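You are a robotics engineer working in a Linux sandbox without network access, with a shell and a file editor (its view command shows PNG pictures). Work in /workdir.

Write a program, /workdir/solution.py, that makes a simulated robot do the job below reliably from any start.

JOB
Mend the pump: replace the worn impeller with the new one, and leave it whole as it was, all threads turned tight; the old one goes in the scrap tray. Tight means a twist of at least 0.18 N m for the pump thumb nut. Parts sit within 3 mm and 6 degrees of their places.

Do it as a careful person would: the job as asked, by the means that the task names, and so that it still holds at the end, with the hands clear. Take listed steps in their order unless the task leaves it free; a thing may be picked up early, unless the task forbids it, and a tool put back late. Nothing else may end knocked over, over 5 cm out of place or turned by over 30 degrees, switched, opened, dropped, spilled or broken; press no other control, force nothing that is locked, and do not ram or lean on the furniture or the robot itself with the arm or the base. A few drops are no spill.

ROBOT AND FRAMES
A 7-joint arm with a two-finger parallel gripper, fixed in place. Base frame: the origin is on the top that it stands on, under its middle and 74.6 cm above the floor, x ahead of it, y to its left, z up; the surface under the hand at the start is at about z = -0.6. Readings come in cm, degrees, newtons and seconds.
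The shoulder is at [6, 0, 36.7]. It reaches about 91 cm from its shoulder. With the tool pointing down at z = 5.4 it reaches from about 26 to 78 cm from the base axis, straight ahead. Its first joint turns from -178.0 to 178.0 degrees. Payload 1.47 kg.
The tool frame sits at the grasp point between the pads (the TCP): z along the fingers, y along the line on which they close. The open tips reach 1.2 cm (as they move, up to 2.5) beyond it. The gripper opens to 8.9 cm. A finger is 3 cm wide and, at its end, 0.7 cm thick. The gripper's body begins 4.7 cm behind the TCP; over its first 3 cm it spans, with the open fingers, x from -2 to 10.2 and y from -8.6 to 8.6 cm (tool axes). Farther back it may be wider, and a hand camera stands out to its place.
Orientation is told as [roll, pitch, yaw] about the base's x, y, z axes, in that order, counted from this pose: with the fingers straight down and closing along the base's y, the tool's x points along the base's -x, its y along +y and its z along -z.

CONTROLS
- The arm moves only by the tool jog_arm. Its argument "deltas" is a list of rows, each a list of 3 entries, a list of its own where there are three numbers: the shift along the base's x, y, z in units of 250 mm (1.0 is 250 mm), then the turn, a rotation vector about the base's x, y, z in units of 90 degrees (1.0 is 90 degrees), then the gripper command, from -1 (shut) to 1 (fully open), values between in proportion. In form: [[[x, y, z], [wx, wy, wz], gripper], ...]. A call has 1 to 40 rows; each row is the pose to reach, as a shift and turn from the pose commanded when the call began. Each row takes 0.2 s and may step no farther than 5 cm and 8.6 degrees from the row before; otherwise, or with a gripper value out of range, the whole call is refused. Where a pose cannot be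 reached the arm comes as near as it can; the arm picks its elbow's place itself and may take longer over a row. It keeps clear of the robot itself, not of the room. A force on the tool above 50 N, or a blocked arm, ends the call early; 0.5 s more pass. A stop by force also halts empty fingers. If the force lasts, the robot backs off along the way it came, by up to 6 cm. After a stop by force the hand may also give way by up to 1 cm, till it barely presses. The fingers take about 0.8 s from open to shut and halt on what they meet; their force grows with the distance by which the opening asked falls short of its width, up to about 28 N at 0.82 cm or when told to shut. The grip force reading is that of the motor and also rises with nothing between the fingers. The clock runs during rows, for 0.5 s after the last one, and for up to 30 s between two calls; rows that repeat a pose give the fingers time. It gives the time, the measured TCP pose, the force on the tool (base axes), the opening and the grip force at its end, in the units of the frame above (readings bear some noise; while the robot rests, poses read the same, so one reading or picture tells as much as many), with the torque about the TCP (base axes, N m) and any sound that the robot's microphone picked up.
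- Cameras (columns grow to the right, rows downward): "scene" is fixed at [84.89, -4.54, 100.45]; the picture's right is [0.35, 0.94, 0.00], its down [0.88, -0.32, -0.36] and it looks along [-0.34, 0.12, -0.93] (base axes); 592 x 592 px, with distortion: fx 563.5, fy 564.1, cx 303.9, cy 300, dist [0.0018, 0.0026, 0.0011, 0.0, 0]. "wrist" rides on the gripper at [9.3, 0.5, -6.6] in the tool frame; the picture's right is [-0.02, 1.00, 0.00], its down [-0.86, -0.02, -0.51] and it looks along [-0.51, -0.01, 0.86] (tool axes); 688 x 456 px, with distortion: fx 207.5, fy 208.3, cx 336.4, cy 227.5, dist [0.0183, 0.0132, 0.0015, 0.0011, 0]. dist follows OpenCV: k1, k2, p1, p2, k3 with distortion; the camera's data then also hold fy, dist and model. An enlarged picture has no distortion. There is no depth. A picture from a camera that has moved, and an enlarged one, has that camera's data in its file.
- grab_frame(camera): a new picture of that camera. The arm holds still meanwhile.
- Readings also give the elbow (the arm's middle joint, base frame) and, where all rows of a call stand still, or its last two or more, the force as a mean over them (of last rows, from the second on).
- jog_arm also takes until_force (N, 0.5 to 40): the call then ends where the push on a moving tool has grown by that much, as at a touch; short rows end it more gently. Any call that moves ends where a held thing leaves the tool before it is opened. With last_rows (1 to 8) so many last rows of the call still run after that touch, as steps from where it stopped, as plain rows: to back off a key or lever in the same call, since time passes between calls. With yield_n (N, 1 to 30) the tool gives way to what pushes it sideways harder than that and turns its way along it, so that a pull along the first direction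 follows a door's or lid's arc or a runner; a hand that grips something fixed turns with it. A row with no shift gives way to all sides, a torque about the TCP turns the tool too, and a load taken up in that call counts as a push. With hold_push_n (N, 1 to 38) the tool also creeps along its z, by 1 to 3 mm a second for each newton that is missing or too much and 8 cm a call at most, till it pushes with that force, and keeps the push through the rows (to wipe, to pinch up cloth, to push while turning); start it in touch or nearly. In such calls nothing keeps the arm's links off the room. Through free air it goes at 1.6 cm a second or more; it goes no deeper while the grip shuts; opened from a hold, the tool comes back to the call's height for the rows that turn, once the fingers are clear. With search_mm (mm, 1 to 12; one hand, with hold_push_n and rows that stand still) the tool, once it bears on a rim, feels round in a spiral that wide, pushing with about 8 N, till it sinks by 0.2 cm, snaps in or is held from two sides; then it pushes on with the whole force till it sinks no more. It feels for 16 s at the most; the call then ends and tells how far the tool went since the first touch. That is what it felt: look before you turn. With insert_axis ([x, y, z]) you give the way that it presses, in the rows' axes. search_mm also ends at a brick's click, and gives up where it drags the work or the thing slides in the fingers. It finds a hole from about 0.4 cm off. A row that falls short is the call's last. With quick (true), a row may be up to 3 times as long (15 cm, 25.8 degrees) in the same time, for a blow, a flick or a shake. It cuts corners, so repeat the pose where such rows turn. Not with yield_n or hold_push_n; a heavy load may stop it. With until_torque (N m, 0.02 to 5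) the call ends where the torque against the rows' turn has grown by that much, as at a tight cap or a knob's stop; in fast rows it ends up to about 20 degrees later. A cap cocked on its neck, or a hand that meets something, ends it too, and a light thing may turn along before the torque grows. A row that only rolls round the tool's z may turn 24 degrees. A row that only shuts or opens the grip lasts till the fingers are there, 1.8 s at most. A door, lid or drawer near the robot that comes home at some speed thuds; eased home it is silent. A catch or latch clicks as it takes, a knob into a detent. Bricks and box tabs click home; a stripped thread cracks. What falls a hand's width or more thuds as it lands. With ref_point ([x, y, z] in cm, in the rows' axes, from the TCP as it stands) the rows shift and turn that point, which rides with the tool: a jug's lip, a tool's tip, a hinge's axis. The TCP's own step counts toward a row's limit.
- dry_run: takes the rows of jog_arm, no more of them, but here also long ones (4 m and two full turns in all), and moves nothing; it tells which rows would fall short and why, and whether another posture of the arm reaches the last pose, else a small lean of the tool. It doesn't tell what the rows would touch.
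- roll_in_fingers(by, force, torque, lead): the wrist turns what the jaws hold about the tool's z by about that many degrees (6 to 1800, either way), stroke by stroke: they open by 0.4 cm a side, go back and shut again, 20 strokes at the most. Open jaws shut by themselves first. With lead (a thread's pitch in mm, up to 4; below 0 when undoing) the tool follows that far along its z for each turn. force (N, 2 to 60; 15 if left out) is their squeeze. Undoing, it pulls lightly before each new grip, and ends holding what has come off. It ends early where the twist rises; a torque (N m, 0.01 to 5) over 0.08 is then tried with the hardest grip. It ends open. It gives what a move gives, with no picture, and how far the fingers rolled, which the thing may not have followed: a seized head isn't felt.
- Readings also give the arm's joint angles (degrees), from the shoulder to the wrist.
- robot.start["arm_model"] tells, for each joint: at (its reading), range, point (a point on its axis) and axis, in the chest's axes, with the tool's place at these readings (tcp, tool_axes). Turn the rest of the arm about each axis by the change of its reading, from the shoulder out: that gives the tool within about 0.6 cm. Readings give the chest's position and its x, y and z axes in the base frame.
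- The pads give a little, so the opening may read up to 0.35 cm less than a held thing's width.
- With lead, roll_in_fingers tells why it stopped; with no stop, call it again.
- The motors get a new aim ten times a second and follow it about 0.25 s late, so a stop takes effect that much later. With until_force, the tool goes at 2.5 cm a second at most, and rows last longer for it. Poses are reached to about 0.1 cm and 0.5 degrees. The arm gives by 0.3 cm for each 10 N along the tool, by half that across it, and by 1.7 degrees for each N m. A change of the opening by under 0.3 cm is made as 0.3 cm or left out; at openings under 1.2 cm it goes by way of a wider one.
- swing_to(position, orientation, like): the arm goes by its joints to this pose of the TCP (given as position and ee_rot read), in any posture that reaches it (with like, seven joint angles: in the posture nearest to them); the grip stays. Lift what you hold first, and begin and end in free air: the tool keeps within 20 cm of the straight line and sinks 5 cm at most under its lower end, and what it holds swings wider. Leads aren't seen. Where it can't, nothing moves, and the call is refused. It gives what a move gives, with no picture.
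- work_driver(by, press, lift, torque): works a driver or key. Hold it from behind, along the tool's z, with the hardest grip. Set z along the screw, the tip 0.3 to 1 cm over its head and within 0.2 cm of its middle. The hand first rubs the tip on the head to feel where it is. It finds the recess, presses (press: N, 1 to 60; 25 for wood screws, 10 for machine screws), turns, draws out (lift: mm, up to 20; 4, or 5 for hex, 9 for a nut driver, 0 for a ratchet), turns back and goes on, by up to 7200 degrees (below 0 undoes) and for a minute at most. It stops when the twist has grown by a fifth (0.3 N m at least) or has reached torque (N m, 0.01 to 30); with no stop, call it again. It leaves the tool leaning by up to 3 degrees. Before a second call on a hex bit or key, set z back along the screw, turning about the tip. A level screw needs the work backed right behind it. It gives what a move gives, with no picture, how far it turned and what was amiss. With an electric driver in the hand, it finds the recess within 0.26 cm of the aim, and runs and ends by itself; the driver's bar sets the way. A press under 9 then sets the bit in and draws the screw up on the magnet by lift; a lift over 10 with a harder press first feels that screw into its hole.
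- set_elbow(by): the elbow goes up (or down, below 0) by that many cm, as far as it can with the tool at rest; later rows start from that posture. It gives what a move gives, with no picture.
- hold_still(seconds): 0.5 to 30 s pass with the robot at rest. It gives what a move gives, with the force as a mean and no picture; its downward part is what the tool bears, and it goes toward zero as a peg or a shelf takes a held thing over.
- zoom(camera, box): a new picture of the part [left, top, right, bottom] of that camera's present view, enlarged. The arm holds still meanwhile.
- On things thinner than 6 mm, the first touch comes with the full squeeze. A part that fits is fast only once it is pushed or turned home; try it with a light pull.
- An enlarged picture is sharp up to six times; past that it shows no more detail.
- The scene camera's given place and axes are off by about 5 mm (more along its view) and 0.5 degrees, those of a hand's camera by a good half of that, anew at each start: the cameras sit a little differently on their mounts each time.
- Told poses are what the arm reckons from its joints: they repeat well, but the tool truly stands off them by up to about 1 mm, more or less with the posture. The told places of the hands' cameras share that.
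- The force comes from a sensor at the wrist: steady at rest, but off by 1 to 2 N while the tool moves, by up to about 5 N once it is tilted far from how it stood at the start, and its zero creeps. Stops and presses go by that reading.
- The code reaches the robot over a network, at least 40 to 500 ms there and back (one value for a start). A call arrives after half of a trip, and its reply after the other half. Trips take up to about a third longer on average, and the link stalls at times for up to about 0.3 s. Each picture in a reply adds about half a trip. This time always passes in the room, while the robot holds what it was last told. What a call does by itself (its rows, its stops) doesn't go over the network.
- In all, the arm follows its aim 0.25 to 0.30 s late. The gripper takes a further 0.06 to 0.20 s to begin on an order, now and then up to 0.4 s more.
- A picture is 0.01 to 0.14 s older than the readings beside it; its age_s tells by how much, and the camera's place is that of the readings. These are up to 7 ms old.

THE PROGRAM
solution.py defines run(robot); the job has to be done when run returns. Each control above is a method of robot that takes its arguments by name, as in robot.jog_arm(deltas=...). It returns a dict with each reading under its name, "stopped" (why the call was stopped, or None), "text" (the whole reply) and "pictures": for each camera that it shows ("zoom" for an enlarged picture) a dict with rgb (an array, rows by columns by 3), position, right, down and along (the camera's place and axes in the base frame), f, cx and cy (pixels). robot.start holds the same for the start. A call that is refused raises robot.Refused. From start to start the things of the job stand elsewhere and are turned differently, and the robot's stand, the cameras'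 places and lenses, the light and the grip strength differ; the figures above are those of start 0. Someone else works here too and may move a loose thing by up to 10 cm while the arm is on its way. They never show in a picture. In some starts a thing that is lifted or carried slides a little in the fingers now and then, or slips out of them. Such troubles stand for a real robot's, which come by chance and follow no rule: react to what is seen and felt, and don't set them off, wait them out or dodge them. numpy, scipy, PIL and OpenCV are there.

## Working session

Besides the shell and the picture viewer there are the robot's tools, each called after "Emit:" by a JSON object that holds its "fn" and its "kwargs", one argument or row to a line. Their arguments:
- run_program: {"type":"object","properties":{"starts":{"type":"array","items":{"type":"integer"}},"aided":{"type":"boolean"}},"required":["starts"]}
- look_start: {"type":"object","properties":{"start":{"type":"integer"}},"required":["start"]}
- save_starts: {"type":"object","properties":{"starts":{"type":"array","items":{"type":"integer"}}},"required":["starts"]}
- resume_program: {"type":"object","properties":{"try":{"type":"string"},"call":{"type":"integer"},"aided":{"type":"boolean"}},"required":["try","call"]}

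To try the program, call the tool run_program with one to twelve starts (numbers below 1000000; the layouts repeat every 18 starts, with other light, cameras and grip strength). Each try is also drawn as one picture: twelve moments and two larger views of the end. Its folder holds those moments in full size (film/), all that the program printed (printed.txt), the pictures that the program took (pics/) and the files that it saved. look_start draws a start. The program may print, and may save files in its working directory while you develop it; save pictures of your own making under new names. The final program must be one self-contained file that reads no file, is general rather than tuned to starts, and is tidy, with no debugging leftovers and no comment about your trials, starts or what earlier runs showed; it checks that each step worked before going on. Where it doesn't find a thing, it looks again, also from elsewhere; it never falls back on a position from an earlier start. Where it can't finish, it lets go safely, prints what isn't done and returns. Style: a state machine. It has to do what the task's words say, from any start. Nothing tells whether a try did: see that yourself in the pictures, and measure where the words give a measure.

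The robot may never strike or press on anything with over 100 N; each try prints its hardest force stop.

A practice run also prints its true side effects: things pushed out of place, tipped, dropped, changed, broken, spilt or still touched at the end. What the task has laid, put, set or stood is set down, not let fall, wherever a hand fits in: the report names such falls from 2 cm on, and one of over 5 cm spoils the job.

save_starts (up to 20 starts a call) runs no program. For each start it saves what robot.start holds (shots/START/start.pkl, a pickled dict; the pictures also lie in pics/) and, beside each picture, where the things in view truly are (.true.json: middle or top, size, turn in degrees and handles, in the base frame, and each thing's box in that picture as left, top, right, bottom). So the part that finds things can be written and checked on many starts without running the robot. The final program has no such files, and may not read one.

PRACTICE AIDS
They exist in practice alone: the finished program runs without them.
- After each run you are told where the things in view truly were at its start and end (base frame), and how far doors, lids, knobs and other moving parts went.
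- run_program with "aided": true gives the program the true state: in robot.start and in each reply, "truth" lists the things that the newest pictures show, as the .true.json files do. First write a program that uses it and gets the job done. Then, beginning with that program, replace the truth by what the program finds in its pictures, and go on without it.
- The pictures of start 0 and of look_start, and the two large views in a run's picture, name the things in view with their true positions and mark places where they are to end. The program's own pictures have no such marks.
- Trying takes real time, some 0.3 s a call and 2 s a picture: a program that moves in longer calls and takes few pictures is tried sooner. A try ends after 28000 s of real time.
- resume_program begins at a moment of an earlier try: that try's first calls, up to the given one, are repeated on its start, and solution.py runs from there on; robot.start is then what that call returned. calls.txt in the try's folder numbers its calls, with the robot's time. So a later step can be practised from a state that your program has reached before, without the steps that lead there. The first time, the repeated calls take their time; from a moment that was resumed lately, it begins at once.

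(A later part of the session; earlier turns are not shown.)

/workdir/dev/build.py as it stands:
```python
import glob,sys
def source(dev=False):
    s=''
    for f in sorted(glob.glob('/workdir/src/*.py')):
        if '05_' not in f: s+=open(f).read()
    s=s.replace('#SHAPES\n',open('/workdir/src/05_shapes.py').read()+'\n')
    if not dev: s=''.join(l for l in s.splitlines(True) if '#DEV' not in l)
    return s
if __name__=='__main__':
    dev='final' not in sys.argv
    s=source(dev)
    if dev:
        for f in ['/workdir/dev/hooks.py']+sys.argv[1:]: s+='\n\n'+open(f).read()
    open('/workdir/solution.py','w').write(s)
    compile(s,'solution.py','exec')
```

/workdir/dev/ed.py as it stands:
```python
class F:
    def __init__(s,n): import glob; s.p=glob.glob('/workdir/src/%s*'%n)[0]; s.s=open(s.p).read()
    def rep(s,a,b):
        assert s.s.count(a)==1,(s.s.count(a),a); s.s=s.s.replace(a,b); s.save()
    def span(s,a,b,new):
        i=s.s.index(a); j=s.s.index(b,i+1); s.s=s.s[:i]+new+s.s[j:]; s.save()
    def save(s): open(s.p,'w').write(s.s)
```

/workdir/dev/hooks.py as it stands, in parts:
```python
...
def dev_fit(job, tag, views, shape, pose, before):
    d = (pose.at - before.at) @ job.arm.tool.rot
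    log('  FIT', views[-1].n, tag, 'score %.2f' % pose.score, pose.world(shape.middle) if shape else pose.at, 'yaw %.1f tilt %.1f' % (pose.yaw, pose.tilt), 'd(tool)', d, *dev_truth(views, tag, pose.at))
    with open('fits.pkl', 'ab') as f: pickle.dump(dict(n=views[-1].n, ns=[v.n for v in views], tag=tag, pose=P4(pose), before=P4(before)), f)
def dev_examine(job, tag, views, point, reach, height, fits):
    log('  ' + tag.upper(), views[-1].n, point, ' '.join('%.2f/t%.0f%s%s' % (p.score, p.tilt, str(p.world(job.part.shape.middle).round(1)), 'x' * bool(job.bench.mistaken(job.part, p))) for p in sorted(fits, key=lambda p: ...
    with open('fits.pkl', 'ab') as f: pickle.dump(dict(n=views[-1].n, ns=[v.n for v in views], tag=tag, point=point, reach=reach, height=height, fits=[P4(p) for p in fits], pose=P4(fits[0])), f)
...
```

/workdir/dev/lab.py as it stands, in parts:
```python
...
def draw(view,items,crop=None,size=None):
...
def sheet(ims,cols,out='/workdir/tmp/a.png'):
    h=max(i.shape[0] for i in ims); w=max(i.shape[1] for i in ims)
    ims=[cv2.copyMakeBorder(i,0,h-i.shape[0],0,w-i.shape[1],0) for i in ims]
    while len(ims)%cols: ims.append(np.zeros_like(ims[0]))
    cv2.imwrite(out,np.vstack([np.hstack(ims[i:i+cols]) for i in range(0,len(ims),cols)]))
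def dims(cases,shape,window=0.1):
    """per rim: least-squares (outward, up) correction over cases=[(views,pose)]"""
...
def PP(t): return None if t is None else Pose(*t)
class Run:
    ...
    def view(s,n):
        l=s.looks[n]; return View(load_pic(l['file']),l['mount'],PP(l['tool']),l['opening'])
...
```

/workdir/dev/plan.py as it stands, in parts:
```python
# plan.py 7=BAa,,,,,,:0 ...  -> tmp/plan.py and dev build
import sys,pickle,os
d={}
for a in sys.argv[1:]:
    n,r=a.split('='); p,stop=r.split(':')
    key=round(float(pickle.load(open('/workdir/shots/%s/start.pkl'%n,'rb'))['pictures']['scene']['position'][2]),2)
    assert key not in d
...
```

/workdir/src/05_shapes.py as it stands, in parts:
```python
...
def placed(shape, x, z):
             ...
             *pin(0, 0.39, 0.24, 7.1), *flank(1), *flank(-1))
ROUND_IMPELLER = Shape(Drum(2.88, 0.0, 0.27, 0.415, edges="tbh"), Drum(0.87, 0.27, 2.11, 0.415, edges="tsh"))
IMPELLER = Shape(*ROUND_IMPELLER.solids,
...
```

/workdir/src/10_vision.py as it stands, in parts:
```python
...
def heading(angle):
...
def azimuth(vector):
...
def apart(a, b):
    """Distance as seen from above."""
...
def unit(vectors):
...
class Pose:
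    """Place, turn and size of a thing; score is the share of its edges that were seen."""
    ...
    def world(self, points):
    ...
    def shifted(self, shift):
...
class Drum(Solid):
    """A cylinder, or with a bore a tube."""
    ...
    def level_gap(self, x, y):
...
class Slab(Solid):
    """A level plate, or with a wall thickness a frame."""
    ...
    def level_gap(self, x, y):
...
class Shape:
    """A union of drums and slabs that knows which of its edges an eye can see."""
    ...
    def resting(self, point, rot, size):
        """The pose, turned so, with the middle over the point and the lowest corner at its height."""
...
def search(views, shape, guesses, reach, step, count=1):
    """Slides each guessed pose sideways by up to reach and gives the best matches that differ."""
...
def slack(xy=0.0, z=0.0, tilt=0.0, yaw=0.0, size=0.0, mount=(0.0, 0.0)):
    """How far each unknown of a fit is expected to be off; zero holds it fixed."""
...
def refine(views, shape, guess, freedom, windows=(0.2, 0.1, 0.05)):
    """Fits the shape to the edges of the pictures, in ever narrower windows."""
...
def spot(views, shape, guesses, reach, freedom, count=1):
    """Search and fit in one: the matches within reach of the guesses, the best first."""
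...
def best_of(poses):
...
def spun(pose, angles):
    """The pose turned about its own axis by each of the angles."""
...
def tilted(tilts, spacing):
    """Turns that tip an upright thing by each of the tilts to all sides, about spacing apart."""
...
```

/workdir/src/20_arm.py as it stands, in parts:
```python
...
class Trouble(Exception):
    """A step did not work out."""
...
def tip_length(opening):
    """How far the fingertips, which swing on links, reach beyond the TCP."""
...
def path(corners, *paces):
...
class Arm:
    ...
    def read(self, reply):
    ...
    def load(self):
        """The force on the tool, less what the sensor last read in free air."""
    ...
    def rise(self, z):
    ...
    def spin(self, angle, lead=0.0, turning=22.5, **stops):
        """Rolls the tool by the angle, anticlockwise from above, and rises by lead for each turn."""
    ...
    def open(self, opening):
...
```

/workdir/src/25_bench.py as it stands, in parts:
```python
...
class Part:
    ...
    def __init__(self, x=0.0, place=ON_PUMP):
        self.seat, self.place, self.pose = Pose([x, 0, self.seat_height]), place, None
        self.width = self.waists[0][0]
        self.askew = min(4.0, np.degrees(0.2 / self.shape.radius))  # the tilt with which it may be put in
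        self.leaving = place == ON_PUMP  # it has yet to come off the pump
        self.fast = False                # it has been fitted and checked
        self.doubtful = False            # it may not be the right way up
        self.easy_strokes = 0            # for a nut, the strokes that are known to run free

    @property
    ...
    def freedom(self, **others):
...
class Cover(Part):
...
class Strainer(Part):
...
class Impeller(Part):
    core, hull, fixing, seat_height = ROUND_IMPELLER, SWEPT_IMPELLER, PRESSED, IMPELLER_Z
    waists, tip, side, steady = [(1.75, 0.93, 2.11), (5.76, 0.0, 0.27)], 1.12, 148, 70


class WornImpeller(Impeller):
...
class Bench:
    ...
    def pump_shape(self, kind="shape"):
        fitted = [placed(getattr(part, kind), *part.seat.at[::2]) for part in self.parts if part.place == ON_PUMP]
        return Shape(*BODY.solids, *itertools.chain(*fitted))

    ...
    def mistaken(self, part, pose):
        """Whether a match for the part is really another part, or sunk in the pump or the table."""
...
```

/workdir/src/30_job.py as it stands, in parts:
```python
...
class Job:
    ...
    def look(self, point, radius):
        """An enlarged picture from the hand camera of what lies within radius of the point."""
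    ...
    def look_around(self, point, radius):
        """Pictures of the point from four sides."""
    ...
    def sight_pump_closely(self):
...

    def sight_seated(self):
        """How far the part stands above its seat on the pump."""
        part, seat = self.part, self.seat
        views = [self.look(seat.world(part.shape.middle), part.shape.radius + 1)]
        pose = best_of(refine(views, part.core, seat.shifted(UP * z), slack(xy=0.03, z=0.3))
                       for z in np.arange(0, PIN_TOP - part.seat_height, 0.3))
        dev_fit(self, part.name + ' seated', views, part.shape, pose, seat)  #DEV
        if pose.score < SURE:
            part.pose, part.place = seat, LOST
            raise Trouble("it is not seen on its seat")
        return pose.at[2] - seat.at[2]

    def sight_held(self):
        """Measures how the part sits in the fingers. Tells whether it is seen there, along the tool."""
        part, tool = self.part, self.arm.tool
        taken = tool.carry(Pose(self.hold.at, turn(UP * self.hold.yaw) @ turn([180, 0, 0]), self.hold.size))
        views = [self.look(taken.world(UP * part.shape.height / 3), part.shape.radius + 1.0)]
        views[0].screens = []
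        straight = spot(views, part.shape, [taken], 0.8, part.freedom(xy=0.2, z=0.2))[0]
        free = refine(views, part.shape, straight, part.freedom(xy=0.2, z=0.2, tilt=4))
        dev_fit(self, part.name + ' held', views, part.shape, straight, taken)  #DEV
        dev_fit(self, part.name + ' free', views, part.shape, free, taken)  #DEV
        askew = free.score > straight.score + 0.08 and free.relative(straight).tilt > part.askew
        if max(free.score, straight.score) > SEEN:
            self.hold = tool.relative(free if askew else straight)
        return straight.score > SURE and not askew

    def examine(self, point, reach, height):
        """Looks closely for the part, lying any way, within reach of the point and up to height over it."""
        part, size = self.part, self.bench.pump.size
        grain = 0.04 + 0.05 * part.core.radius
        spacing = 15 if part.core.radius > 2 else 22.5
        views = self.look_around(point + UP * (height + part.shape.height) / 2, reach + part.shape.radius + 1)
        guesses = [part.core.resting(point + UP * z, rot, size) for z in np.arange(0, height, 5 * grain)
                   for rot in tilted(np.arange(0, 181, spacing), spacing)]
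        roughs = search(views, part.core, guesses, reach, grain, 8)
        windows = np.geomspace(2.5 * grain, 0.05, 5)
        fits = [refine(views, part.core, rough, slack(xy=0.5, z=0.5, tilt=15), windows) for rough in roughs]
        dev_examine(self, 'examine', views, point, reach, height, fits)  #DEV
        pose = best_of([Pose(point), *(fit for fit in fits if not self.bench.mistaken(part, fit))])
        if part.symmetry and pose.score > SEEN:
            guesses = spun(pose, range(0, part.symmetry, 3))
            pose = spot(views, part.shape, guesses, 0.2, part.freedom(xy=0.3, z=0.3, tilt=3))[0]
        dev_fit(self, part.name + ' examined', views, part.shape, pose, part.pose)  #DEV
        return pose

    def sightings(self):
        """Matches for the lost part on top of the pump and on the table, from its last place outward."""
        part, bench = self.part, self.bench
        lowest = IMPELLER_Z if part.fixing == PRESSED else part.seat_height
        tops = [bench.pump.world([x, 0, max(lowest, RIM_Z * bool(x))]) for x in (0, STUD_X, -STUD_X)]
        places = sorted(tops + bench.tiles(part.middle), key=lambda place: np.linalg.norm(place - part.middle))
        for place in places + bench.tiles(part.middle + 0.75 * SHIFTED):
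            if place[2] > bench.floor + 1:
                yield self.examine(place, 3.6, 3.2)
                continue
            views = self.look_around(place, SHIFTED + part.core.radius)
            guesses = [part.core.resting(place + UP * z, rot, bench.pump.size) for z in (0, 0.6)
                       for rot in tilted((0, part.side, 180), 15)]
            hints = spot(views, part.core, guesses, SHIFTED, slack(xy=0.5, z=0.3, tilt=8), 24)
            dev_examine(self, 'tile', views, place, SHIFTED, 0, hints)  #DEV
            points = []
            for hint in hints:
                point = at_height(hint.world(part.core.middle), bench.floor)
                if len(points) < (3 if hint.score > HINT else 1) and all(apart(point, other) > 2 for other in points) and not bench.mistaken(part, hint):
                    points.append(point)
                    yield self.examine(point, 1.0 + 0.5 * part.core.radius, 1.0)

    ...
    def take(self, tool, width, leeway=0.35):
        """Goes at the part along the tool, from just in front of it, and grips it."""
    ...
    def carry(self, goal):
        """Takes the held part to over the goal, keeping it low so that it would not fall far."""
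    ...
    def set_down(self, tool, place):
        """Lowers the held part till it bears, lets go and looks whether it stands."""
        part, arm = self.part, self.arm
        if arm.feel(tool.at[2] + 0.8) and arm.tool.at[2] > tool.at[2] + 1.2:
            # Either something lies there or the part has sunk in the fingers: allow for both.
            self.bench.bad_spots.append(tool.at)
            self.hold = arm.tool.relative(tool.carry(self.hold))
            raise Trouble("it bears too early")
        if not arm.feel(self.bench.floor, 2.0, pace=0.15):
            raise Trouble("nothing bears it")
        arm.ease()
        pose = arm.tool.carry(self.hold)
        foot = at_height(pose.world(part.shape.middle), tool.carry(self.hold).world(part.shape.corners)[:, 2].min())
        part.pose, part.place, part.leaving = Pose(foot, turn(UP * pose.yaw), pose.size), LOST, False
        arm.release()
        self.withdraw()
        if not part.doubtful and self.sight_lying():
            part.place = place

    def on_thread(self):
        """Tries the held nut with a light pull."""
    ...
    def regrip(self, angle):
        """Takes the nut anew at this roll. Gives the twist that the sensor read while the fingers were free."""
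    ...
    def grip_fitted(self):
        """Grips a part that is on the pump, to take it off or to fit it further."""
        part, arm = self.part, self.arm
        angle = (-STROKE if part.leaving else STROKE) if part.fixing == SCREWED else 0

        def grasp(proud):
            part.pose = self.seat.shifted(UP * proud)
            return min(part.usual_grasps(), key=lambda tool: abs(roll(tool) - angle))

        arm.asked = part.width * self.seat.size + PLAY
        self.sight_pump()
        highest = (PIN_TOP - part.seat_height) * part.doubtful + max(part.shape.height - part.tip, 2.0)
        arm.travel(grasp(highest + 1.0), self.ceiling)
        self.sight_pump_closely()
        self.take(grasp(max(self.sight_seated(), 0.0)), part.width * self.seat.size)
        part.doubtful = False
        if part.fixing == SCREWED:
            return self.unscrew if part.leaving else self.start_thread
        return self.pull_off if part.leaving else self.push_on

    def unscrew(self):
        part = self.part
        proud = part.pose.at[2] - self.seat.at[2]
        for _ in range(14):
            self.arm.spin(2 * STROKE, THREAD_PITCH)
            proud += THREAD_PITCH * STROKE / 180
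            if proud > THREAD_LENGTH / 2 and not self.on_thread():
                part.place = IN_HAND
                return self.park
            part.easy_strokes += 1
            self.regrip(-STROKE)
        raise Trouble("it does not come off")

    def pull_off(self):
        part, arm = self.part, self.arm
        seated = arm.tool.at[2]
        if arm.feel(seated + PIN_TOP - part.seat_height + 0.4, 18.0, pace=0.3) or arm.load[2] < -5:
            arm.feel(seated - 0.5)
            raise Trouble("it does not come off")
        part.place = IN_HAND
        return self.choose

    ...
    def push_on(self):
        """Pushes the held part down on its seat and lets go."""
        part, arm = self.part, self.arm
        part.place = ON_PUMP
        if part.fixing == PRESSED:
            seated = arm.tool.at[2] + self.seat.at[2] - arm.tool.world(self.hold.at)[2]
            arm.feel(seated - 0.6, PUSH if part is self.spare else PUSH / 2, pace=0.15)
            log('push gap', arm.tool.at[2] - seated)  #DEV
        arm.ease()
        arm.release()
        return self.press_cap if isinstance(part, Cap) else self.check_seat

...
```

```bash
cd /workdir && cat > tmp/e.py <<'EOF'
import sys; sys.path.insert(0,'dev')
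from ed import F
f=F('10')
f.rep('''Its edges: t(op), b(ottom), s(ide), h(ole), r(ounded top)."""''','''Its edges that show: t(op), b(ottom), s(ide), h(ole)."""''')
f.span("""    def contours(self, eye):
        facing = azimuth""","class Slab(Solid):",'''    def grazes(self, eye):
        """The direction of the eye, and the angle from there to where its rays graze the side."""
        return azimuth(eye - self.at), np.degrees(np.arccos(self.radius / max(apart(eye, self.at), self.radius)))

    def contours(self, eye):
        facing, graze = self.grazes(eye)
        if "s" in self.edges and graze > 45:
            heights = np.arange(self.low + 0.15, self.high - 0.05, 0.3)[:, None]
            for out in (heading(facing + graze), heading(facing - graze)):
                yield self.at + self.radius * out + heights * UP, out + 0 * heights, UP + 0 * heights


class Dome(Drum):
    """The rounded top of a drum."""

    def __init__(self, radius, low, high):
        super().__init__(radius, low, high, edges="")
        self.fillet = high - low

    def gap(self, x, y, z):
        beyond = np.maximum(self.level_gap(x - self.at[0], y - self.at[1]) + self.fillet, 0)
        return np.maximum(np.sqrt(beyond ** 2 + (z - self.low) ** 2) - self.fillet, self.low - z)

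    def contours(self, eye):
        facing, graze = self.grazes(eye)
        out = heading(facing + np.linspace(graze, 360 * (eye[2] > self.low) - graze, int(36 - graze / 5)))
        centres = self.at + (self.radius - self.fillet) * out + self.low * UP
        normals = unit(abs(eye[2] - self.low) * out + abs(((eye - centres) * out).sum(axis=1, keepdims=True)) * UP)
        yield centres + self.fillet * normals, normals, np.cross(UP, out)


''')
f=F('05')
f.span("CAP = Shape(","ROUND_COVER = Shape","""CAP = Shape(Drum(0.97, 0.0, 1.26, 0.415, edges="bsh"), Dome(0.97, 1.26, 1.66))
STRAINER = Shape(Drum(3.8, 0.0, 0.29, edges="tb"), Drum(2.2, 0.29, 2.8, edges=""), Dome(2.2, 2.8, 3.1))
""")
EOF
python3 tmp/e.py; cat > tmp/t.py <<'EOF'
exec(open('dev/lab.py').read())
runs=[Run(n) for n in ('017_start12','017_start5','017_start9','015_start12','015_start9','015_start5')]
def cases(name):
    out=[]
    for r in runs:
        for f in r.fits:
            if f['tag'] in [name+' '+k for k in ('held','lying','seated','examined')] and f['pose'][3]>0.44:
                try: out.append((r.d[-7:]+':%d '%f['n']+f['tag'].split()[-1],[r.view(n) for n in f.get('ns',[f['n']])],PP(f['pose'])))
                except Exception as e: print(e)
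    return out
cs=cases('shaft cap')
print([c[0] for c in cs])
for r,f,h in ((0.97,0.4,1.66),(0.96,0.4,1.66),(0.96,0.3,1.66),(0.97,0.3,1.66),(0.97,0.35,1.66),(0.98,0.45,1.66),(0.95,0.3,1.66)):
    S=Shape(Drum(r, 0.0, h-f, 0.415, edges="bsh"), Dome(r, h-f, h))
    print(r,f,h,np.array([refine(v,S,p,slack(xy=0.3,z=0.03)).score for _,v,p in cs]).round(2))
cs=cases('strainer')
print([c[0] for c in cs])
for r,f,h in ((2.18,0.02,3.07),(2.2,0.3,3.1),(2.22,0.2,3.1),(2.22,0.3,3.15),(2.22,0.4,3.2),(2.22,0.5,3.25),(2.25,0.6,3.3)):
    S=Shape(Drum(3.8, 0.0, 0.29, edges="tb"), Drum(r, 0.29, h-f, edges=""), Dome(r, h-f, h))
    s=np.array([refine(v,S,p,slack(xy=0.3,z=0.03)).score for _,v,p in cs]); print(r,f,h,s.mean().round(3),s.round(2))
EOF
python3 tmp/t.py
```

```text
['start12:192 seated', 'start12:209 lying', 'start12:623 lying', 'start12:627 held', 'start12:630 held', 'start12:657 seated', '_start9:186 seated', 'start12:197 seated', 'start12:214 lying', '_start9:181 seated']
0.97 0.4 1.66 [1.   0.88 1.   1.   1.   1.   0.98 1.   0.95 1.  ]
0.96 0.4 1.66 [1.   0.95 1.   1.   1.   1.   0.98 1.   1.   1.  ]
0.96 0.3 1.66 [1.   0.95 1.   1.   1.   1.   0.95 1.   0.98 1.  ]
0.97 0.3 1.66 [1.   0.82 1.   1.   1.   0.99 0.95 1.   0.92 1.  ]
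0.97 0.35 1.66 [1.   0.88 1.   1.   1.   0.97 0.98 1.   0.9  1.  ]
0.98 0.45 1.66 [1.   0.8  0.97 1.   1.   0.93 0.95 1.   0.82 1.  ]
0.95 0.3 1.66 [1.   0.95 1.   0.99 1.   1.   0.95 1.   1.   1.  ]
['start12:171 seated', 'start12:186 lying', 'start12:661 lying', 'start12:665 held', 'start12:668 held', 'start12:676 seated', 'start12:687 examined', 'start12:719 examined', 'start12:723 lying', 'start12:727 held', 'start12:730 held', 'start12:738 seated', 'start12:749 examined', 'start12:781 examined', 'start12:785 lying', 'start12:789 held', 'start12:792 held', 'start12:800 seated', '_start5:146 seated', '_start5:166 examined', '_start5:198 examined', '_start5:202 lying', '_start5:206 held', '_start5:222 examined', '_start5:257 examined', '_start5:261 lying', '_start5:265 held', '_start5:289 examined', '_start5:293 lying', '_start5:297 held', '_start5:343 examined', '_start9:167 seated', '_start9:180 lying', 'start12:177 seated', 'start12:191 lying', '_start9:161 seated', '_start9:175 lying', '_start5:146 seated']
2.18 0.02 3.07 0.829 [0.81 0.87 0.92 0.91 0.98 0.55 0.75 0.79 0.94 0.89 0.91 0.66 0.68 0.79 0.92 0.92 0.95 0.69 0.82 0.72 0.76 0.89 0.89 0.72 0.77 0.91 0.9  0.81 0.86 0.91 0.74 0.83 0.8
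 0.86 0.82 0.82 0.92 0.82]
2.2 0.3 3.1 0.767 [0.71 0.87 0.75 0.87 0.89 0.58 0.7  0.74 0.78 0.86 0.88 0.67 0.67 0.75 0.73 0.83 0.86 0.65 0.79 0.67 0.72 0.72 0.86 0.66 0.73 0.7  0.85 0.76 0.7  0.87 0.69 0.73 0.86
 0.79 0.85 0.71 0.91 0.78]
2.22 0.2 3.1 0.844 [0.87 0.84 0.92 0.92 0.96 0.65 0.75 0.8  0.94 0.9  0.92 0.72 0.68 0.81 0.91 0.9  0.93 0.77 0.85 0.7  0.75 0.93 0.89 0.71 0.75 0.94 0.91 0.78 0.87 0.94 0.74 0.85 0.81
 0.91 0.86 0.88 0.93 0.88]
2.22 0.3 3.15 0.84 [0.87 0.85 0.92 0.91 0.95 0.61 0.75 0.79 0.92 0.92 0.91 0.72 0.67 0.8  0.92 0.88 0.93 0.76 0.84 0.7  0.75 0.93 0.89 0.72 0.75 0.94 0.9  0.79 0.87 0.93 0.75 0.87 0.83
 0.93 0.84 0.87 0.9  0.88]
2.22 0.4 3.2 0.832 [0.84 0.87 0.89 0.9  0.93 0.6  0.74 0.77 0.91 0.9  0.92 0.68 0.68 0.79 0.88 0.88 0.93 0.75 0.84 0.69 0.76 0.92 0.89 0.72 0.73 0.93 0.9  0.79 0.87 0.9  0.74 0.83 0.85
 0.92 0.87 0.84 0.91 0.84]
2.22 0.5 3.25 0.811 [0.81 0.88 0.79 0.88 0.9  0.64 0.72 0.75 0.86 0.86 0.89 0.67 0.67 0.77 0.81 0.87 0.9  0.75 0.81 0.69 0.74 0.86 0.86 0.7  0.73 0.87 0.89 0.79 0.82 0.89 0.72 0.81 0.85
 0.92 0.87 0.83 0.93 0.83]
2.25 0.6 3.3 0.816 [0.81 0.85 0.89 0.85 0.92 0.61 0.73 0.78 0.91 0.88 0.89 0.66 0.66 0.79 0.88 0.9  0.93 0.74 0.8  0.68 0.74 0.91 0.85 0.7  0.73 0.92 0.87 0.77 0.84 0.89 0.72 0.83 0.84
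 0.89 0.85 0.84 0.87 0.82]
```

```bash
cd /workdir && cat > tmp/e.py <<'EOF'
import sys; sys.path.insert(0,'dev')
from ed import F
f=F('05')
f.span("CAP = Shape(","ROUND_COVER = Shape","""CAP = Shape(Drum(0.96, 0.0, 1.26, 0.415, edges="bsh"), Dome(0.96, 1.26, 1.66))
STRAINER = Shape(Drum(3.8, 0.0, 0.29, edges="tb"), Drum(2.22, 0.29, 2.9, edges=""), Dome(2.22, 2.9, 3.1))
""")
EOF
python3 tmp/e.py; cat > tmp/t.py <<'EOF'
exec(open('dev/lab.py').read())
r=Run('017_start12'); ims=[]
for n,S in ((676,STRAINER),(738,STRAINER),(459,ROUND_IMPELLER),(619,ROUND_IMPELLER),(253,ROUND_IMPELLER),(215,ROUND_IMPELLER)):
    f=[f for f in r.fits if f['n']==n and 'seated' in f['tag']][0]; v=r.view(n); p=refine([v],S,PP(f['pose']),slack(xy=0.03,z=0.3))
    v2=r.view(n); v2.screens=[(BODY,PP(r.looks[n]['pump']))]
    p2=refine([v2],S,PP(f['pose']),slack(xy=0.03,z=0.3)); p3=refine([v2],S,PP(f['pose']),slack(xy=0.15,z=0.3))
    print(n,round(p.score,2),p.at-f['before'][0],round(p2.score,2),round(p3.score,2),p3.at-f['before'][0])
    ims.append(draw(v,[(S,p)],1.25,400))
sheet(ims,3)
# false scores
for f in r.fits:
    if f['tag']=='pump near':
        l=r.looks[f['n']]; v=r.view(f['n']); pump=PP(f['pose']); out=[]
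        for part,place in zip([Nut(STUD_X),Nut(-STUD_X),Cover(),Strainer(),Cap(),WornImpeller()],l['places']):
            seat=pump.carry(part.seat)
            p=best_of(refine([v], part.core, seat.shifted(UP * z), slack(xy=0.03, z=0.3)) for z in np.arange(0, PIN_TOP - part.seat_height, 0.3))
            out.append('%.2f%s'%(p.score,'*' if place==ON_PUMP or (part.name[0]=='w' and l['places'][6]==ON_PUMP) else ' '))
        print(f['n'],l['part'][:5],*out)
EOF
python3 tmp/t.py
```

```text
676 0.65 [ 0.032  0.016 -0.082] 0.65 0.65 [ 0.033  0.016 -0.081]
738 0.7 [ 0.05   0.007 -0.069] 0.72 0.71 [ 0.052  0.008 -0.067]
459 0.6 [-0.019 -0.043  2.686] 0.6 0.58 [-0.02  -0.042  2.686]
619 0.65 [-0.02   0.001 -0.094] 0.75 0.73 [-0.021  0.002 -0.095]
253 0.65 [ 0.008 -0.067  2.815] 0.65 0.65 [ 0.008 -0.067  2.815]
215 0.74 [-0.03  -0.005 -0.078] 0.82 0.82 [-0.03  -0.005 -0.077]
20 thumb 0.98* 0.94* 0.82* 0.13* 0.14* 0.26*
86 thumb 0.20  0.91* 0.89* 0.24* 0.00* 0.25*
148 cover 0.15  0.13  0.85* 0.12* 0.12* 0.25*
170 strai 0.17  0.00  0.16  0.97* 0.16* 0.13*
191 shaft 0.19  0.00  0.29  0.55  1.00* 0.56*
214 worn  0.16  0.00  0.31  0.52  0.32  0.69*
252 worn  0.17  0.00  0.21  0.54  0.36  0.60*
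458 new i 0.20  0.00  0.21  0.54  0.49  0.64*
475 new i 0.18  0.00  0.21  0.54  0.51  0.61*
572 new i 0.11  0.00  0.37  0.53  0.24  0.31 
618 new i 0.09  0.00  0.21  0.52  0.32  0.71*
629 shaft 0.20  0.00  0.31  0.49  0.28  0.74*
656 shaft 0.13  0.00  0.34  0.69  0.97* 0.60*
667 strai 0.19  0.00  0.18  0.39  0.42* 0.35*
675 strai 0.20  0.19  0.22  0.75* 0.00* 0.15*
729 strai 0.18  0.13  0.18  0.40  0.36* 0.29*
737 strai 0.19  0.13  0.13  0.77* 0.15* 0.18*
791 strai 0.22  0.00  0.16  0.40  0.37* 0.30*
799 strai 0.21  0.13  0.23  0.76* 0.15* 0.16*
810 cover 0.19  0.21  0.19  0.33* 0.00* 0.09*
819 cover 0.12  0.09  0.80* 0.15* 0.12* 0.27*
928 thumb 0.21  0.18  0.85* 0.17* 0.15* 0.25*
975 thumb 0.00  0.95* 0.85* 0.17* 0.15* 0.21*
986 thumb 0.09  0.98* 0.88* 0.15* 0.14* 0.23*
1033 thumb 0.94* 0.22* 0.89* 0.22* 0.00* 0.22*
```

View /workdir/tmp/a.png

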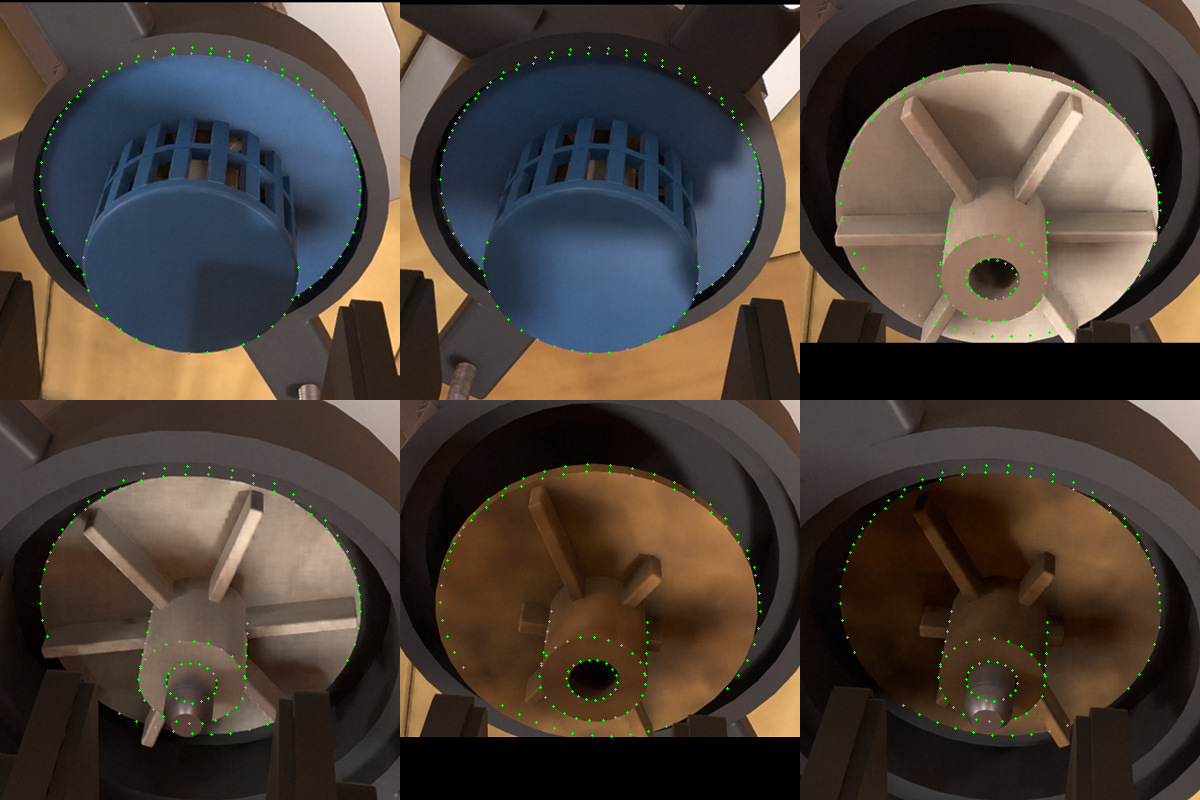

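```bash
cd /workdir && cat > tmp/t.py <<'EOF'
exec(open('dev/lab.py').read())
runs=[Run(n) for n in ('017_start12','015_start12')]
def cases(name):
    out=[]
    for r in runs:
        for f in r.fits:
            if f['tag'] in [name+' '+k for k in ('held','lying','seated','examined')] and f['pose'][3]>0.44:
                vs=[r.view(n) for n in f.get('ns',[f['n']])]
                if 'pump' in r.looks[f['n']]:
                    for v in vs: v.screens=[(BODY,PP(r.looks[f['n']]['pump']))]
                out.append((r.d[-7:]+':%d '%f['n']+f['tag'].split()[-1][:2],vs,PP(f['pose'])))
    return out
cs=cases('new impeller')+cases('worn impeller')
print([c[0][8:] for c in cs], cs[0][2].size)
dims([(v,p) for _,v,p in cs],ROUND_IMPELLER)
for r,t,h,rh in ((2.88,0.27,2.11,0.87),(2.9,0.27,2.11,0.87),(2.92,0.27,2.11,0.87),(2.92,0.27,2.11,0.88),(2.94,0.27,2.11,0.88),(2.92,0.24,2.11,0.88),(2.92,0.24,2.14,0.88),(2.92,0.29,2.14,0.88)):
    S=Shape(Drum(r, 0.0, t, 0.415, edges="tbh"), Drum(rh, t, h, 0.415, edges="tsh"))
    s=np.array([refine(v,S,p,slack(xy=0.3,z=0.1,tilt=2)).score for _,v,p in cs]); print(r,t,h,rh,s.mean().round(3),s.round(2))
EOF
python3 tmp/t.py; grep -h -o '"name": "new impeller"[^}]*' shots/{0,12,3}/pics/*scene*.true.json | head; python3 - <<'EOF'
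import json,glob
for n in (0,3,12,5,7):
    for f in glob.glob('/workdir/shots/%d/pics/*scene*true.json'%n):
        t=json.load(open(f)); t=t if isinstance(t,list) else t.get('things',t)
        print(n,[(x['name'],x.get('size')) for x in t if 'imp' in x['name'] or 'pump' in x['name']])
EOF
```

```text
['395 ex', '429 ex', '433 ly', '437 he', '453 ex', '459 se', '470 ex', '476 se', '499 ex', '530 ex', '534 ly', '538 he', '562 ex', '566 ly', '570 he', '573 he', '619 se', '215 se', '247 ex', '253 se', '276 ex', '311 ex', '315 ly', '320 he', '344 ex', '379 ex', '1037 ly', '220 se'] 1.0255073112685877
rim p0 [2.88 0.   0.27] n [1. 0.] N 2721 d_out,d_z [0.011 0.007] inl 0.77
rim p0 [2.88 0.   0.  ] n [1. 0.] N 1541 d_out,d_z [ 0.007 -0.015] inl 0.60
rim p0 [0.415 0.    0.   ] n [-1. -0.] N 80 d_out,d_z [ 0.003 -0.029] inl 0.79
rim p0 [0.87 0.   2.11] n [1. 0.] N 1344 d_out,d_z [-0.001  0.   ] inl 0.87
rim p0 [0.415 0.    2.11 ] n [-1. -0.] N 1053 d_out,d_z [0.01  0.005] inl 0.88
2.88 0.27 2.11 0.87 0.819 [0.73 0.75 0.87 0.81 0.74 0.92 0.71 0.91 0.61 0.77 0.88 0.85 0.75 0.91 0.9  0.94 0.75 0.83 0.77 0.96 0.77 0.82 0.92 0.88 0.74 0.8  0.84 0.81]
2.9 0.27 2.11 0.87 0.834 [0.77 0.77 0.88 0.82 0.82 0.92 0.8  0.92 0.63 0.78 0.87 0.85 0.78 0.91 0.91 0.92 0.74 0.82 0.8  0.95 0.8  0.83 0.92 0.88 0.76 0.83 0.86 0.81]
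2.92 0.27 2.11 0.87 0.813 [0.73 0.72 0.9  0.85 0.79 0.91 0.79 0.92 0.6  0.73 0.87 0.86 0.75 0.91 0.92 0.96 0.7  0.84 0.74 0.95 0.77 0.68 0.9  0.88 0.69 0.7  0.86 0.84]
2.92 0.27 2.11 0.88 0.812 [0.73 0.72 0.88 0.84 0.79 0.92 0.79 0.91 0.61 0.74 0.88 0.87 0.75 0.91 0.92 0.95 0.72 0.83 0.73 0.95 0.76 0.69 0.9  0.9  0.68 0.69 0.85 0.85]
2.94 0.27 2.11 0.88 0.753 [0.59 0.57 0.89 0.83 0.61 0.91 0.64 0.91 0.57 0.55 0.87 0.85 0.58 0.91 0.92 0.96 0.71 0.83 0.55 0.96 0.65 0.62 0.9  0.89 0.61 0.63 0.76 0.83]
2.92 0.24 2.11 0.88 0.809 [0.74 0.73 0.88 0.84 0.79 0.91 0.78 0.91 0.55 0.73 0.88 0.86 0.75 0.92 0.89 0.95 0.69 0.84 0.75 0.94 0.73 0.72 0.91 0.89 0.7  0.71 0.85 0.82]
2.92 0.24 2.14 0.88 0.801 [0.73 0.73 0.89 0.83 0.74 0.91 0.74 0.92 0.56 0.71 0.86 0.84 0.74 0.91 0.92 0.87 0.71 0.82 0.71 0.94 0.72 0.72 0.92 0.89 0.71 0.73 0.85 0.82]
2.92 0.29 2.14 0.88 0.812 [0.72 0.72 0.88 0.83 0.78 0.92 0.78 0.91 0.64 0.74 0.88 0.87 0.75 0.91 0.91 0.94 0.76 0.82 0.73 0.94 0.75 0.68 0.9  0.91 0.68 0.69 0.85 0.84]
"name": "new impeller", "centre": [31.9, 21.7, 1.0], "size": [5.8, 5.8, 2.1], "yaw": -60.0, "tilt": 12, "foot_top_z": [-0.8, 2.9], "box": [319, 199, 347, 224]
"name": "new impeller", "centre": [20.4, 7.8, 1.0], "size": [5.9, 5.9, 2.2], "yaw": -123.0, "tilt": 0, "foot_top_z": [-0.1, 2.1], "box": [115, 350, 151, 386]
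"name": "new impeller", "centre": [73.4, 21.2, 1.0], "size": [5.6, 5.6, 2.1], "yaw": -105.0, "tilt": 0, "foot_top_z": [0.0, 2.1], "box": [128, 303, 163, 338]
0 [('drain pump', [15.8, 13.2, 10.5]), ('new impeller', [5.8, 5.8, 2.1]), ('pump cover', [15.8, 8.9, 6.1]), ('pump thumb nut', [2.7, 2.7, 1.8]), ('pump thumb nut', [2.7, 2.7, 1.8]), ('pump leaflet', [42.0, 19.3, 26.5])]
3 [('drain pump', [15.2, 12.7, 10.1]), ('new impeller', [5.6, 5.6, 2.1]), ('pump cover', [15.2, 8.6, 5.9]), ('pump thumb nut', [2.6, 2.6, 1.7]), ('pump thumb nut', [2.6, 2.6, 1.7])]
12 [('drain pump', [16.0, 13.4, 10.6]), ('new impeller', [5.9, 5.9, 2.2]), ('pump cover', [16.0, 9.1, 6.2]), ('pump thumb nut', [2.8, 2.8, 1.8]), ('pump thumb nut', [2.8, 2.8, 1.8])]
5 [('drain pump', [15.6, 13.1, 10.4]), ('new impeller', [5.8, 5.8, 2.1]), ('pump cover', [15.6, 8.9, 6.1]), ('pump thumb nut', [2.7, 2.7, 1.7]), ('pump thumb nut', [2.7, 2.7, 1.7]), ('pump leaflet', [42.0, 19.3, 26.5])]
7 [('drain pump', [15.5, 13.0, 10.3]), ('new impeller', [5.7, 5.7, 2.1]), ('pump cover', [15.5, 8.8, 6.0]), ('pump thumb nut', [2.7, 2.7, 1.7]), ('pump thumb nut', [2.7, 2.7, 1.7])]
```

```bash
cd /workdir && cat > tmp/e.py <<'EOF'
import sys; sys.path.insert(0,'dev')
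from ed import F
F('05').rep("Drum(2.88, 0.0, 0.27","Drum(2.9, 0.0, 0.27")
f=F('25')
f.rep("(5.76, 0.0, 0.27)","(5.8, 0.0, 0.27)")
f.rep("""        self.doubtful = False            # it may not be the right way up
""","""        self.doubtful = False            # it may not be the right way up
        self.proud = 0.0                 # how far it was last seen to stand above its seat
""")
f.rep("""        fitted = [placed(getattr(part, kind), *part.seat.at[::2]) for part in self.parts if part.place == ON_PUMP]
""","""        fitted = [placed(getattr(part, kind), part.seat.at[0], part.seat_height + part.proud / self.pump.size)
                  for part in self.parts if part.place == ON_PUMP]
""")
f=F('30')
f.span("    def sight_seated(self):","    def sight_held(self):",'''    def sight_seated(self):
        """Measures how far the part stands above its seat on the pump."""
        part, seat = self.part, self.seat
        views = [self.look(seat.world(part.shape.middle) + UP * part.proud, part.shape.radius + 1)]
        views[0].screens = [(BODY, self.bench.pump)]
        pose = best_of(refine(views, part.core, seat.shifted(UP * z), slack(xy=0.03, z=0.3))
                       for z in np.arange(0, PIN_TOP - part.seat_height, 0.3))
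        dev_fit(self, part.name + ' seated', views, part.shape, pose, seat)  #DEV
        if pose.score < (SEEN + SURE) / 2:
            part.pose, part.place = seat, LOST
            raise Trouble("it is not seen on its seat")
        part.proud = max(pose.at[2] - seat.at[2], 0.0)

''')
f.span("    def examine(self, point, reach, height):","    def sightings(self):",'''    def examine(self, point, reach, height):
        """Looks closely for the part, lying any way, within reach of the point and up to height over it."""
        part, core, size = self.part, self.part.core, self.bench.pump.size
        grain, spacing = 0.04 + 0.05 * core.radius, 15 if core.radius > 2 else 22.5
        views = self.look_around(point + UP * (height + core.height) / 2, reach + part.shape.radius + 1)

        def best_fit(guesses, within, step):
            fits = [refine(views, core, rough, slack(xy=0.5, z=0.5, tilt=15), np.geomspace(2.5 * step, 0.05, 5))
                    for rough in search(views, core, guesses, within, step, 8)]
            dev_examine(self, 'examine', views, point, reach, height, fits)  #DEV
            return best_of([Pose(point), *(fit for fit in fits if not self.bench.mistaken(part, fit))])

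        pose = best_fit([core.resting(point + UP * z, rot, size) for z in np.arange(0, height, 5 * grain)
                         for rot in tilted(np.arange(0, 181, spacing), spacing)], reach, grain)
        if pose.score > HINT and core.radius < 2:
            # A small part looks much the same from either end, so it is tried again in finer steps.
            guesses = [Pose(pose.world(core.middle) + UP * z - size * rot @ core.middle, rot, size)
                       for z in np.linspace(-0.4, 0.4, 5) for rot in tilted(np.arange(0, 181, 15), 15)]
            pose = best_of([pose, best_fit(guesses, 0.5, 0.06)])
        if part.symmetry and pose.score > SEEN:
            guesses = spun(pose, range(0, part.symmetry, 3))
            pose = spot(views, part.shape, guesses, 0.2, part.freedom(xy=0.3, z=0.3, tilt=3))[0]
        dev_fit(self, part.name + ' examined', views, part.shape, pose, part.pose)  #DEV
        return pose

''')
f.rep("""        self.take(grasp(max(self.sight_seated(), 0.0)), part.width * self.seat.size)
""","""        self.sight_seated()
        self.take(grasp(part.proud), part.width * self.seat.size)
""")
f.span("    def unscrew(self):","    def pull_off(self):",'''    def unscrew(self):
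        part = self.part
        for _ in range(14):
            self.arm.spin(2 * STROKE, THREAD_PITCH)
            part.proud += THREAD_PITCH * STROKE / 180
            if part.proud > THREAD_LENGTH / 2 and not self.on_thread():
                part.place = IN_HAND
                return self.park
            part.easy_strokes += 1
            self.regrip(-STROKE)
        raise Trouble("it does not come off")

''')
f.rep("""        part, arm = self.part, self.arm
        arm.rise(self.seat.world(UP * part.shape.height)[2] + tip_length(0) + 1.5)
        self.sight_pump_closely()
        if self.sight_seated() > 0.2:
""","""        part, arm = self.part, self.arm
        arm.rise(self.seat.world(UP * part.shape.height)[2] + tip_length(0) + 1.5)
        part.proud = 0.0
        self.sight_pump_closely()
        self.sight_seated()
        if part.proud > 0.2:
""")
f.rep("""            part.place = ON_PUMP
        elif part is self.worn and bench.in_tray""","""            part.place, part.proud = ON_PUMP, pose.at[2] - self.seat.at[2]
        elif part is self.worn and bench.in_tray""")
EOF
python3 tmp/e.py; python3 dev/plan.py 3=,,aABE:2 9=,,,,aABA:4 4=,ABE:1 10=,,,,AAb:4; grep -n "PLANS = " solution.py
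```

```text
1781:PLANS = {101.94: (['', '', 'aABE', '', '', '', ''], 2), 100.26: (['', '', '', '', 'aABA', '', ''], 4), 96.11: (['', 'ABE', '', '', '', '', ''], 1), 102.45: (['', '', '', '', 'AAb', '', ''], 4)}
```

Emit:
{"fn": "run_program", "kwargs": {
  "starts": [3,9,4,10],
  "aided": true
}}

```text
start 3: the program ran to its end; ended at 995 s after 449 calls; force stops 0; side effects: none; picture: runs/018_start3/film.png
truly, at the start (base frame, cm): drain pump middle [51.5, 30.2, 4.3], turned 130.0 degrees; new impeller middle [73.4, 21.2, 1.0], turned -105.0 degrees; lint strainer middle [52.1, 30.7, 9.2], turned 130.0 degrees; pump cover middle [52.1, 30.7, 11.1], turned 130.0 degrees; pump thumb nut middle [56.3, 25.7, 9.6], turned -130.0 degrees; pump thumb nut middle [47.8, 35.7, 9.5], turned 1.0 degrees; drainer scrap top [31.3, 31.2, -0.4], turned 152.0 degrees; scrap tray middle [31.3, 31.2, 0.7], turned 152.0 degrees
truly, at the end (base frame, cm): drain pump middle [51.4, 30.2, 4.3], turned 131.0 degrees; new impeller middle [73.4, 21.2, 1.0], turned -105.0 degrees; lint strainer middle [51.9, 30.7, 9.2], turned 131.0 degrees; pump cover middle [46.0, 10.8, 2.3], turned 109.0 degrees; shaft cap middle [52.0, 30.6, 9.2], turned 131.0 degrees; pump thumb nut middle [48.9, 14.6, 0.1], turned 173.0 degrees; pump thumb nut middle [41.1, 42.7, 0.1], turned 12.0 degrees; worn impeller middle [52.0, 30.6, 7.3], turned 131.0 degrees; drainer scrap top [31.3, 31.2, -0.4], turned 152.0 degrees; pump leaflet middle [52.7, -8.8, 12.5], turned 174.0 degrees
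6 lines; Not done: the worn impeller is on the pump, not in the scrap tray; the

start 9: the program ran to its end; ended at 1398 s after 525 calls; force stops 0; side effects: none; picture: runs/018_start9/film.png
truly, at the start (base frame, cm): drain pump middle [40.6, 2.6, 4.7], turned 34.0 degrees; new impeller middle [22.2, 10.2, 1.4], turned 42.0 degrees; lint strainer middle [41.0, 2.0, 9.5], turned 34.0 degrees; pump cover middle [41.0, 2.0, 11.4], turned 34.0 degrees; pump thumb nut middle [35.6, -1.6, 10.0], turned 131.0 degrees; pump thumb nut middle [46.4, 5.6, 10.0], turned 78.0 degrees; drainer scrap top [62.6, 11.0, 0.1], turned 18.0 degrees; scrap tray middle [62.6, 11.0, 1.2], turned 18.0 degrees; spare part board middle [21.9, 11.0, 0.1], turned 2.0 degrees
truly, at the end (base frame, cm): drain pump middle [40.5, 2.7, 4.7], turned 34.0 degrees; new impeller middle [22.2, 10.2, 1.4], turned 42.0 degrees; lint strainer middle [39.0, 27.1, 1.2], turned 60.0 degrees; pump cover middle [25.2, 27.1, 2.6], turned 45.0 degrees; shaft cap middle [54.9, 27.1, 0.6], turned -76.0 degrees; pump thumb nut middle [34.1, 18.1, 0.5], turned 149.0 degrees; pump thumb nut middle [46.2, 20.0, 0.5], turned 53.0 degrees; worn impeller middle [41.0, 2.1, 7.6], turned 35.0 degrees; drainer scrap top [62.6, 11.0, 0.1], turned 18.0 degrees; scrap tray middle [62.6, 11.0, 1.2], turned 18.0 degrees; spare part board middle [21.9, 11.0, 0.1], turned 2.0 degrees; pump leaflet middle [43.7, 47.6, 12.9], turned -3.0 degrees
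6 lines; Not done: the worn impeller is on the pump, not in the scrap tray; the

start 4: the program ran to its end; ended at 992 s after 390 calls; force stops 0; side effects: none; picture: runs/018_start4/film.png
truly, at the start (base frame, cm): drain pump middle [41.0, 11.5, 4.5], turned -16.0 degrees; new impeller middle [19.3, 14.2, 1.0], turned 18.0 degrees; lint strainer middle [40.8, 10.7, 9.6], turned -16.0 degrees; pump cover middle [40.8, 10.7, 11.7], turned -16.0 degrees; pump thumb nut middle [34.1, 12.6, 9.9], turned -16.0 degrees; pump thumb nut middle [47.4, 8.8, 10.1], turned 136.0 degrees; drainer scrap top [63.6, 17.3, -0.4], turned 4.0 degrees; scrap tray middle [63.6, 17.3, 0.7], turned 4.0 degrees; spare part board middle [22.9, 15.0, -0.4], turned 4.0 degrees
truly, at the end (base frame, cm): drain pump middle [41.0, 11.5, 4.5], turned -16.0 degrees; new impeller middle [19.3, 14.2, 1.0], turned 18.0 degrees; lint strainer middle [40.8, 10.7, 9.6], turned -16.0 degrees; pump cover middle [40.8, 10.7, 11.7], turned -16.0 degrees; pump thumb nut middle [37.7, 26.7, 0.1], turned -155.0 degrees; pump thumb nut middle [60.0, -2.3, 0.1], turned -112.0 degrees; drainer scrap top [63.6, 17.3, -0.4], turned 4.0 degrees; scrap tray middle [63.6, 17.3, 0.7], turned 4.0 degrees
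3 lines; Setback with the thumb nut in offer: forced.

start 10: the program ran to its end; ended at 766 s after 341 calls; force stops 0; side effects: none; picture: runs/018_start10/film.png
truly, at the start (base frame, cm): drain pump middle [31.4, -32.0, 4.3], turned -64.0 degrees; new impeller middle [22.1, -8.1, 1.1], turned -121.0 degrees; lint strainer middle [30.7, -32.4, 9.1], turned -64.0 degrees; pump cover middle [30.7, -32.4, 11.1], turned -64.0 degrees; pump thumb nut middle [27.9, -26.5, 9.5], turned -26.0 degrees; pump thumb nut middle [33.6, -38.3, 9.5], turned 78.0 degrees; drainer scrap top [51.9, -48.5, -0.4], turned -25.0 degrees; pump leaflet middle [58.9, -1.3, 12.5], turned -47.0 degrees; spare part board middle [17.5, -9.2, -0.4], turned -58.0 degrees
truly, at the end (base frame, cm): drain pump middle [31.2, -31.8, 4.3], turned -64.0 degrees; new impeller middle [22.1, -8.1, 1.1], turned -121.0 degrees; lint strainer middle [33.8, -9.3, 0.7], turned -30.0 degrees; pump cover middle [59.9, -32.5, 2.2], turned -31.0 degrees; shaft cap middle [47.6, -21.0, 0.0], turned 96.0 degrees; pump thumb nut middle [38.8, -18.5, 0.1], turned 38.0 degrees; pump thumb nut middle [47.8, -30.4, 0.1], turned 56.0 degrees; worn impeller middle [30.5, -32.1, 7.3], turned -72.0 degrees; drainer scrap top [51.9, -48.5, -0.4], turned -25.0 degrees; pump leaflet middle [58.9, -1.3, 12.5], turned -47.0 degrees; scrap tray middle [51.9, -48.5, 0.7], turned -25.0 degrees; spare part board middle [17.5, -9.2, -0.4], turned -58.0 degrees
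18 lines; Not done: the worn impeller is on the pump, not in the scrap tray; the
```

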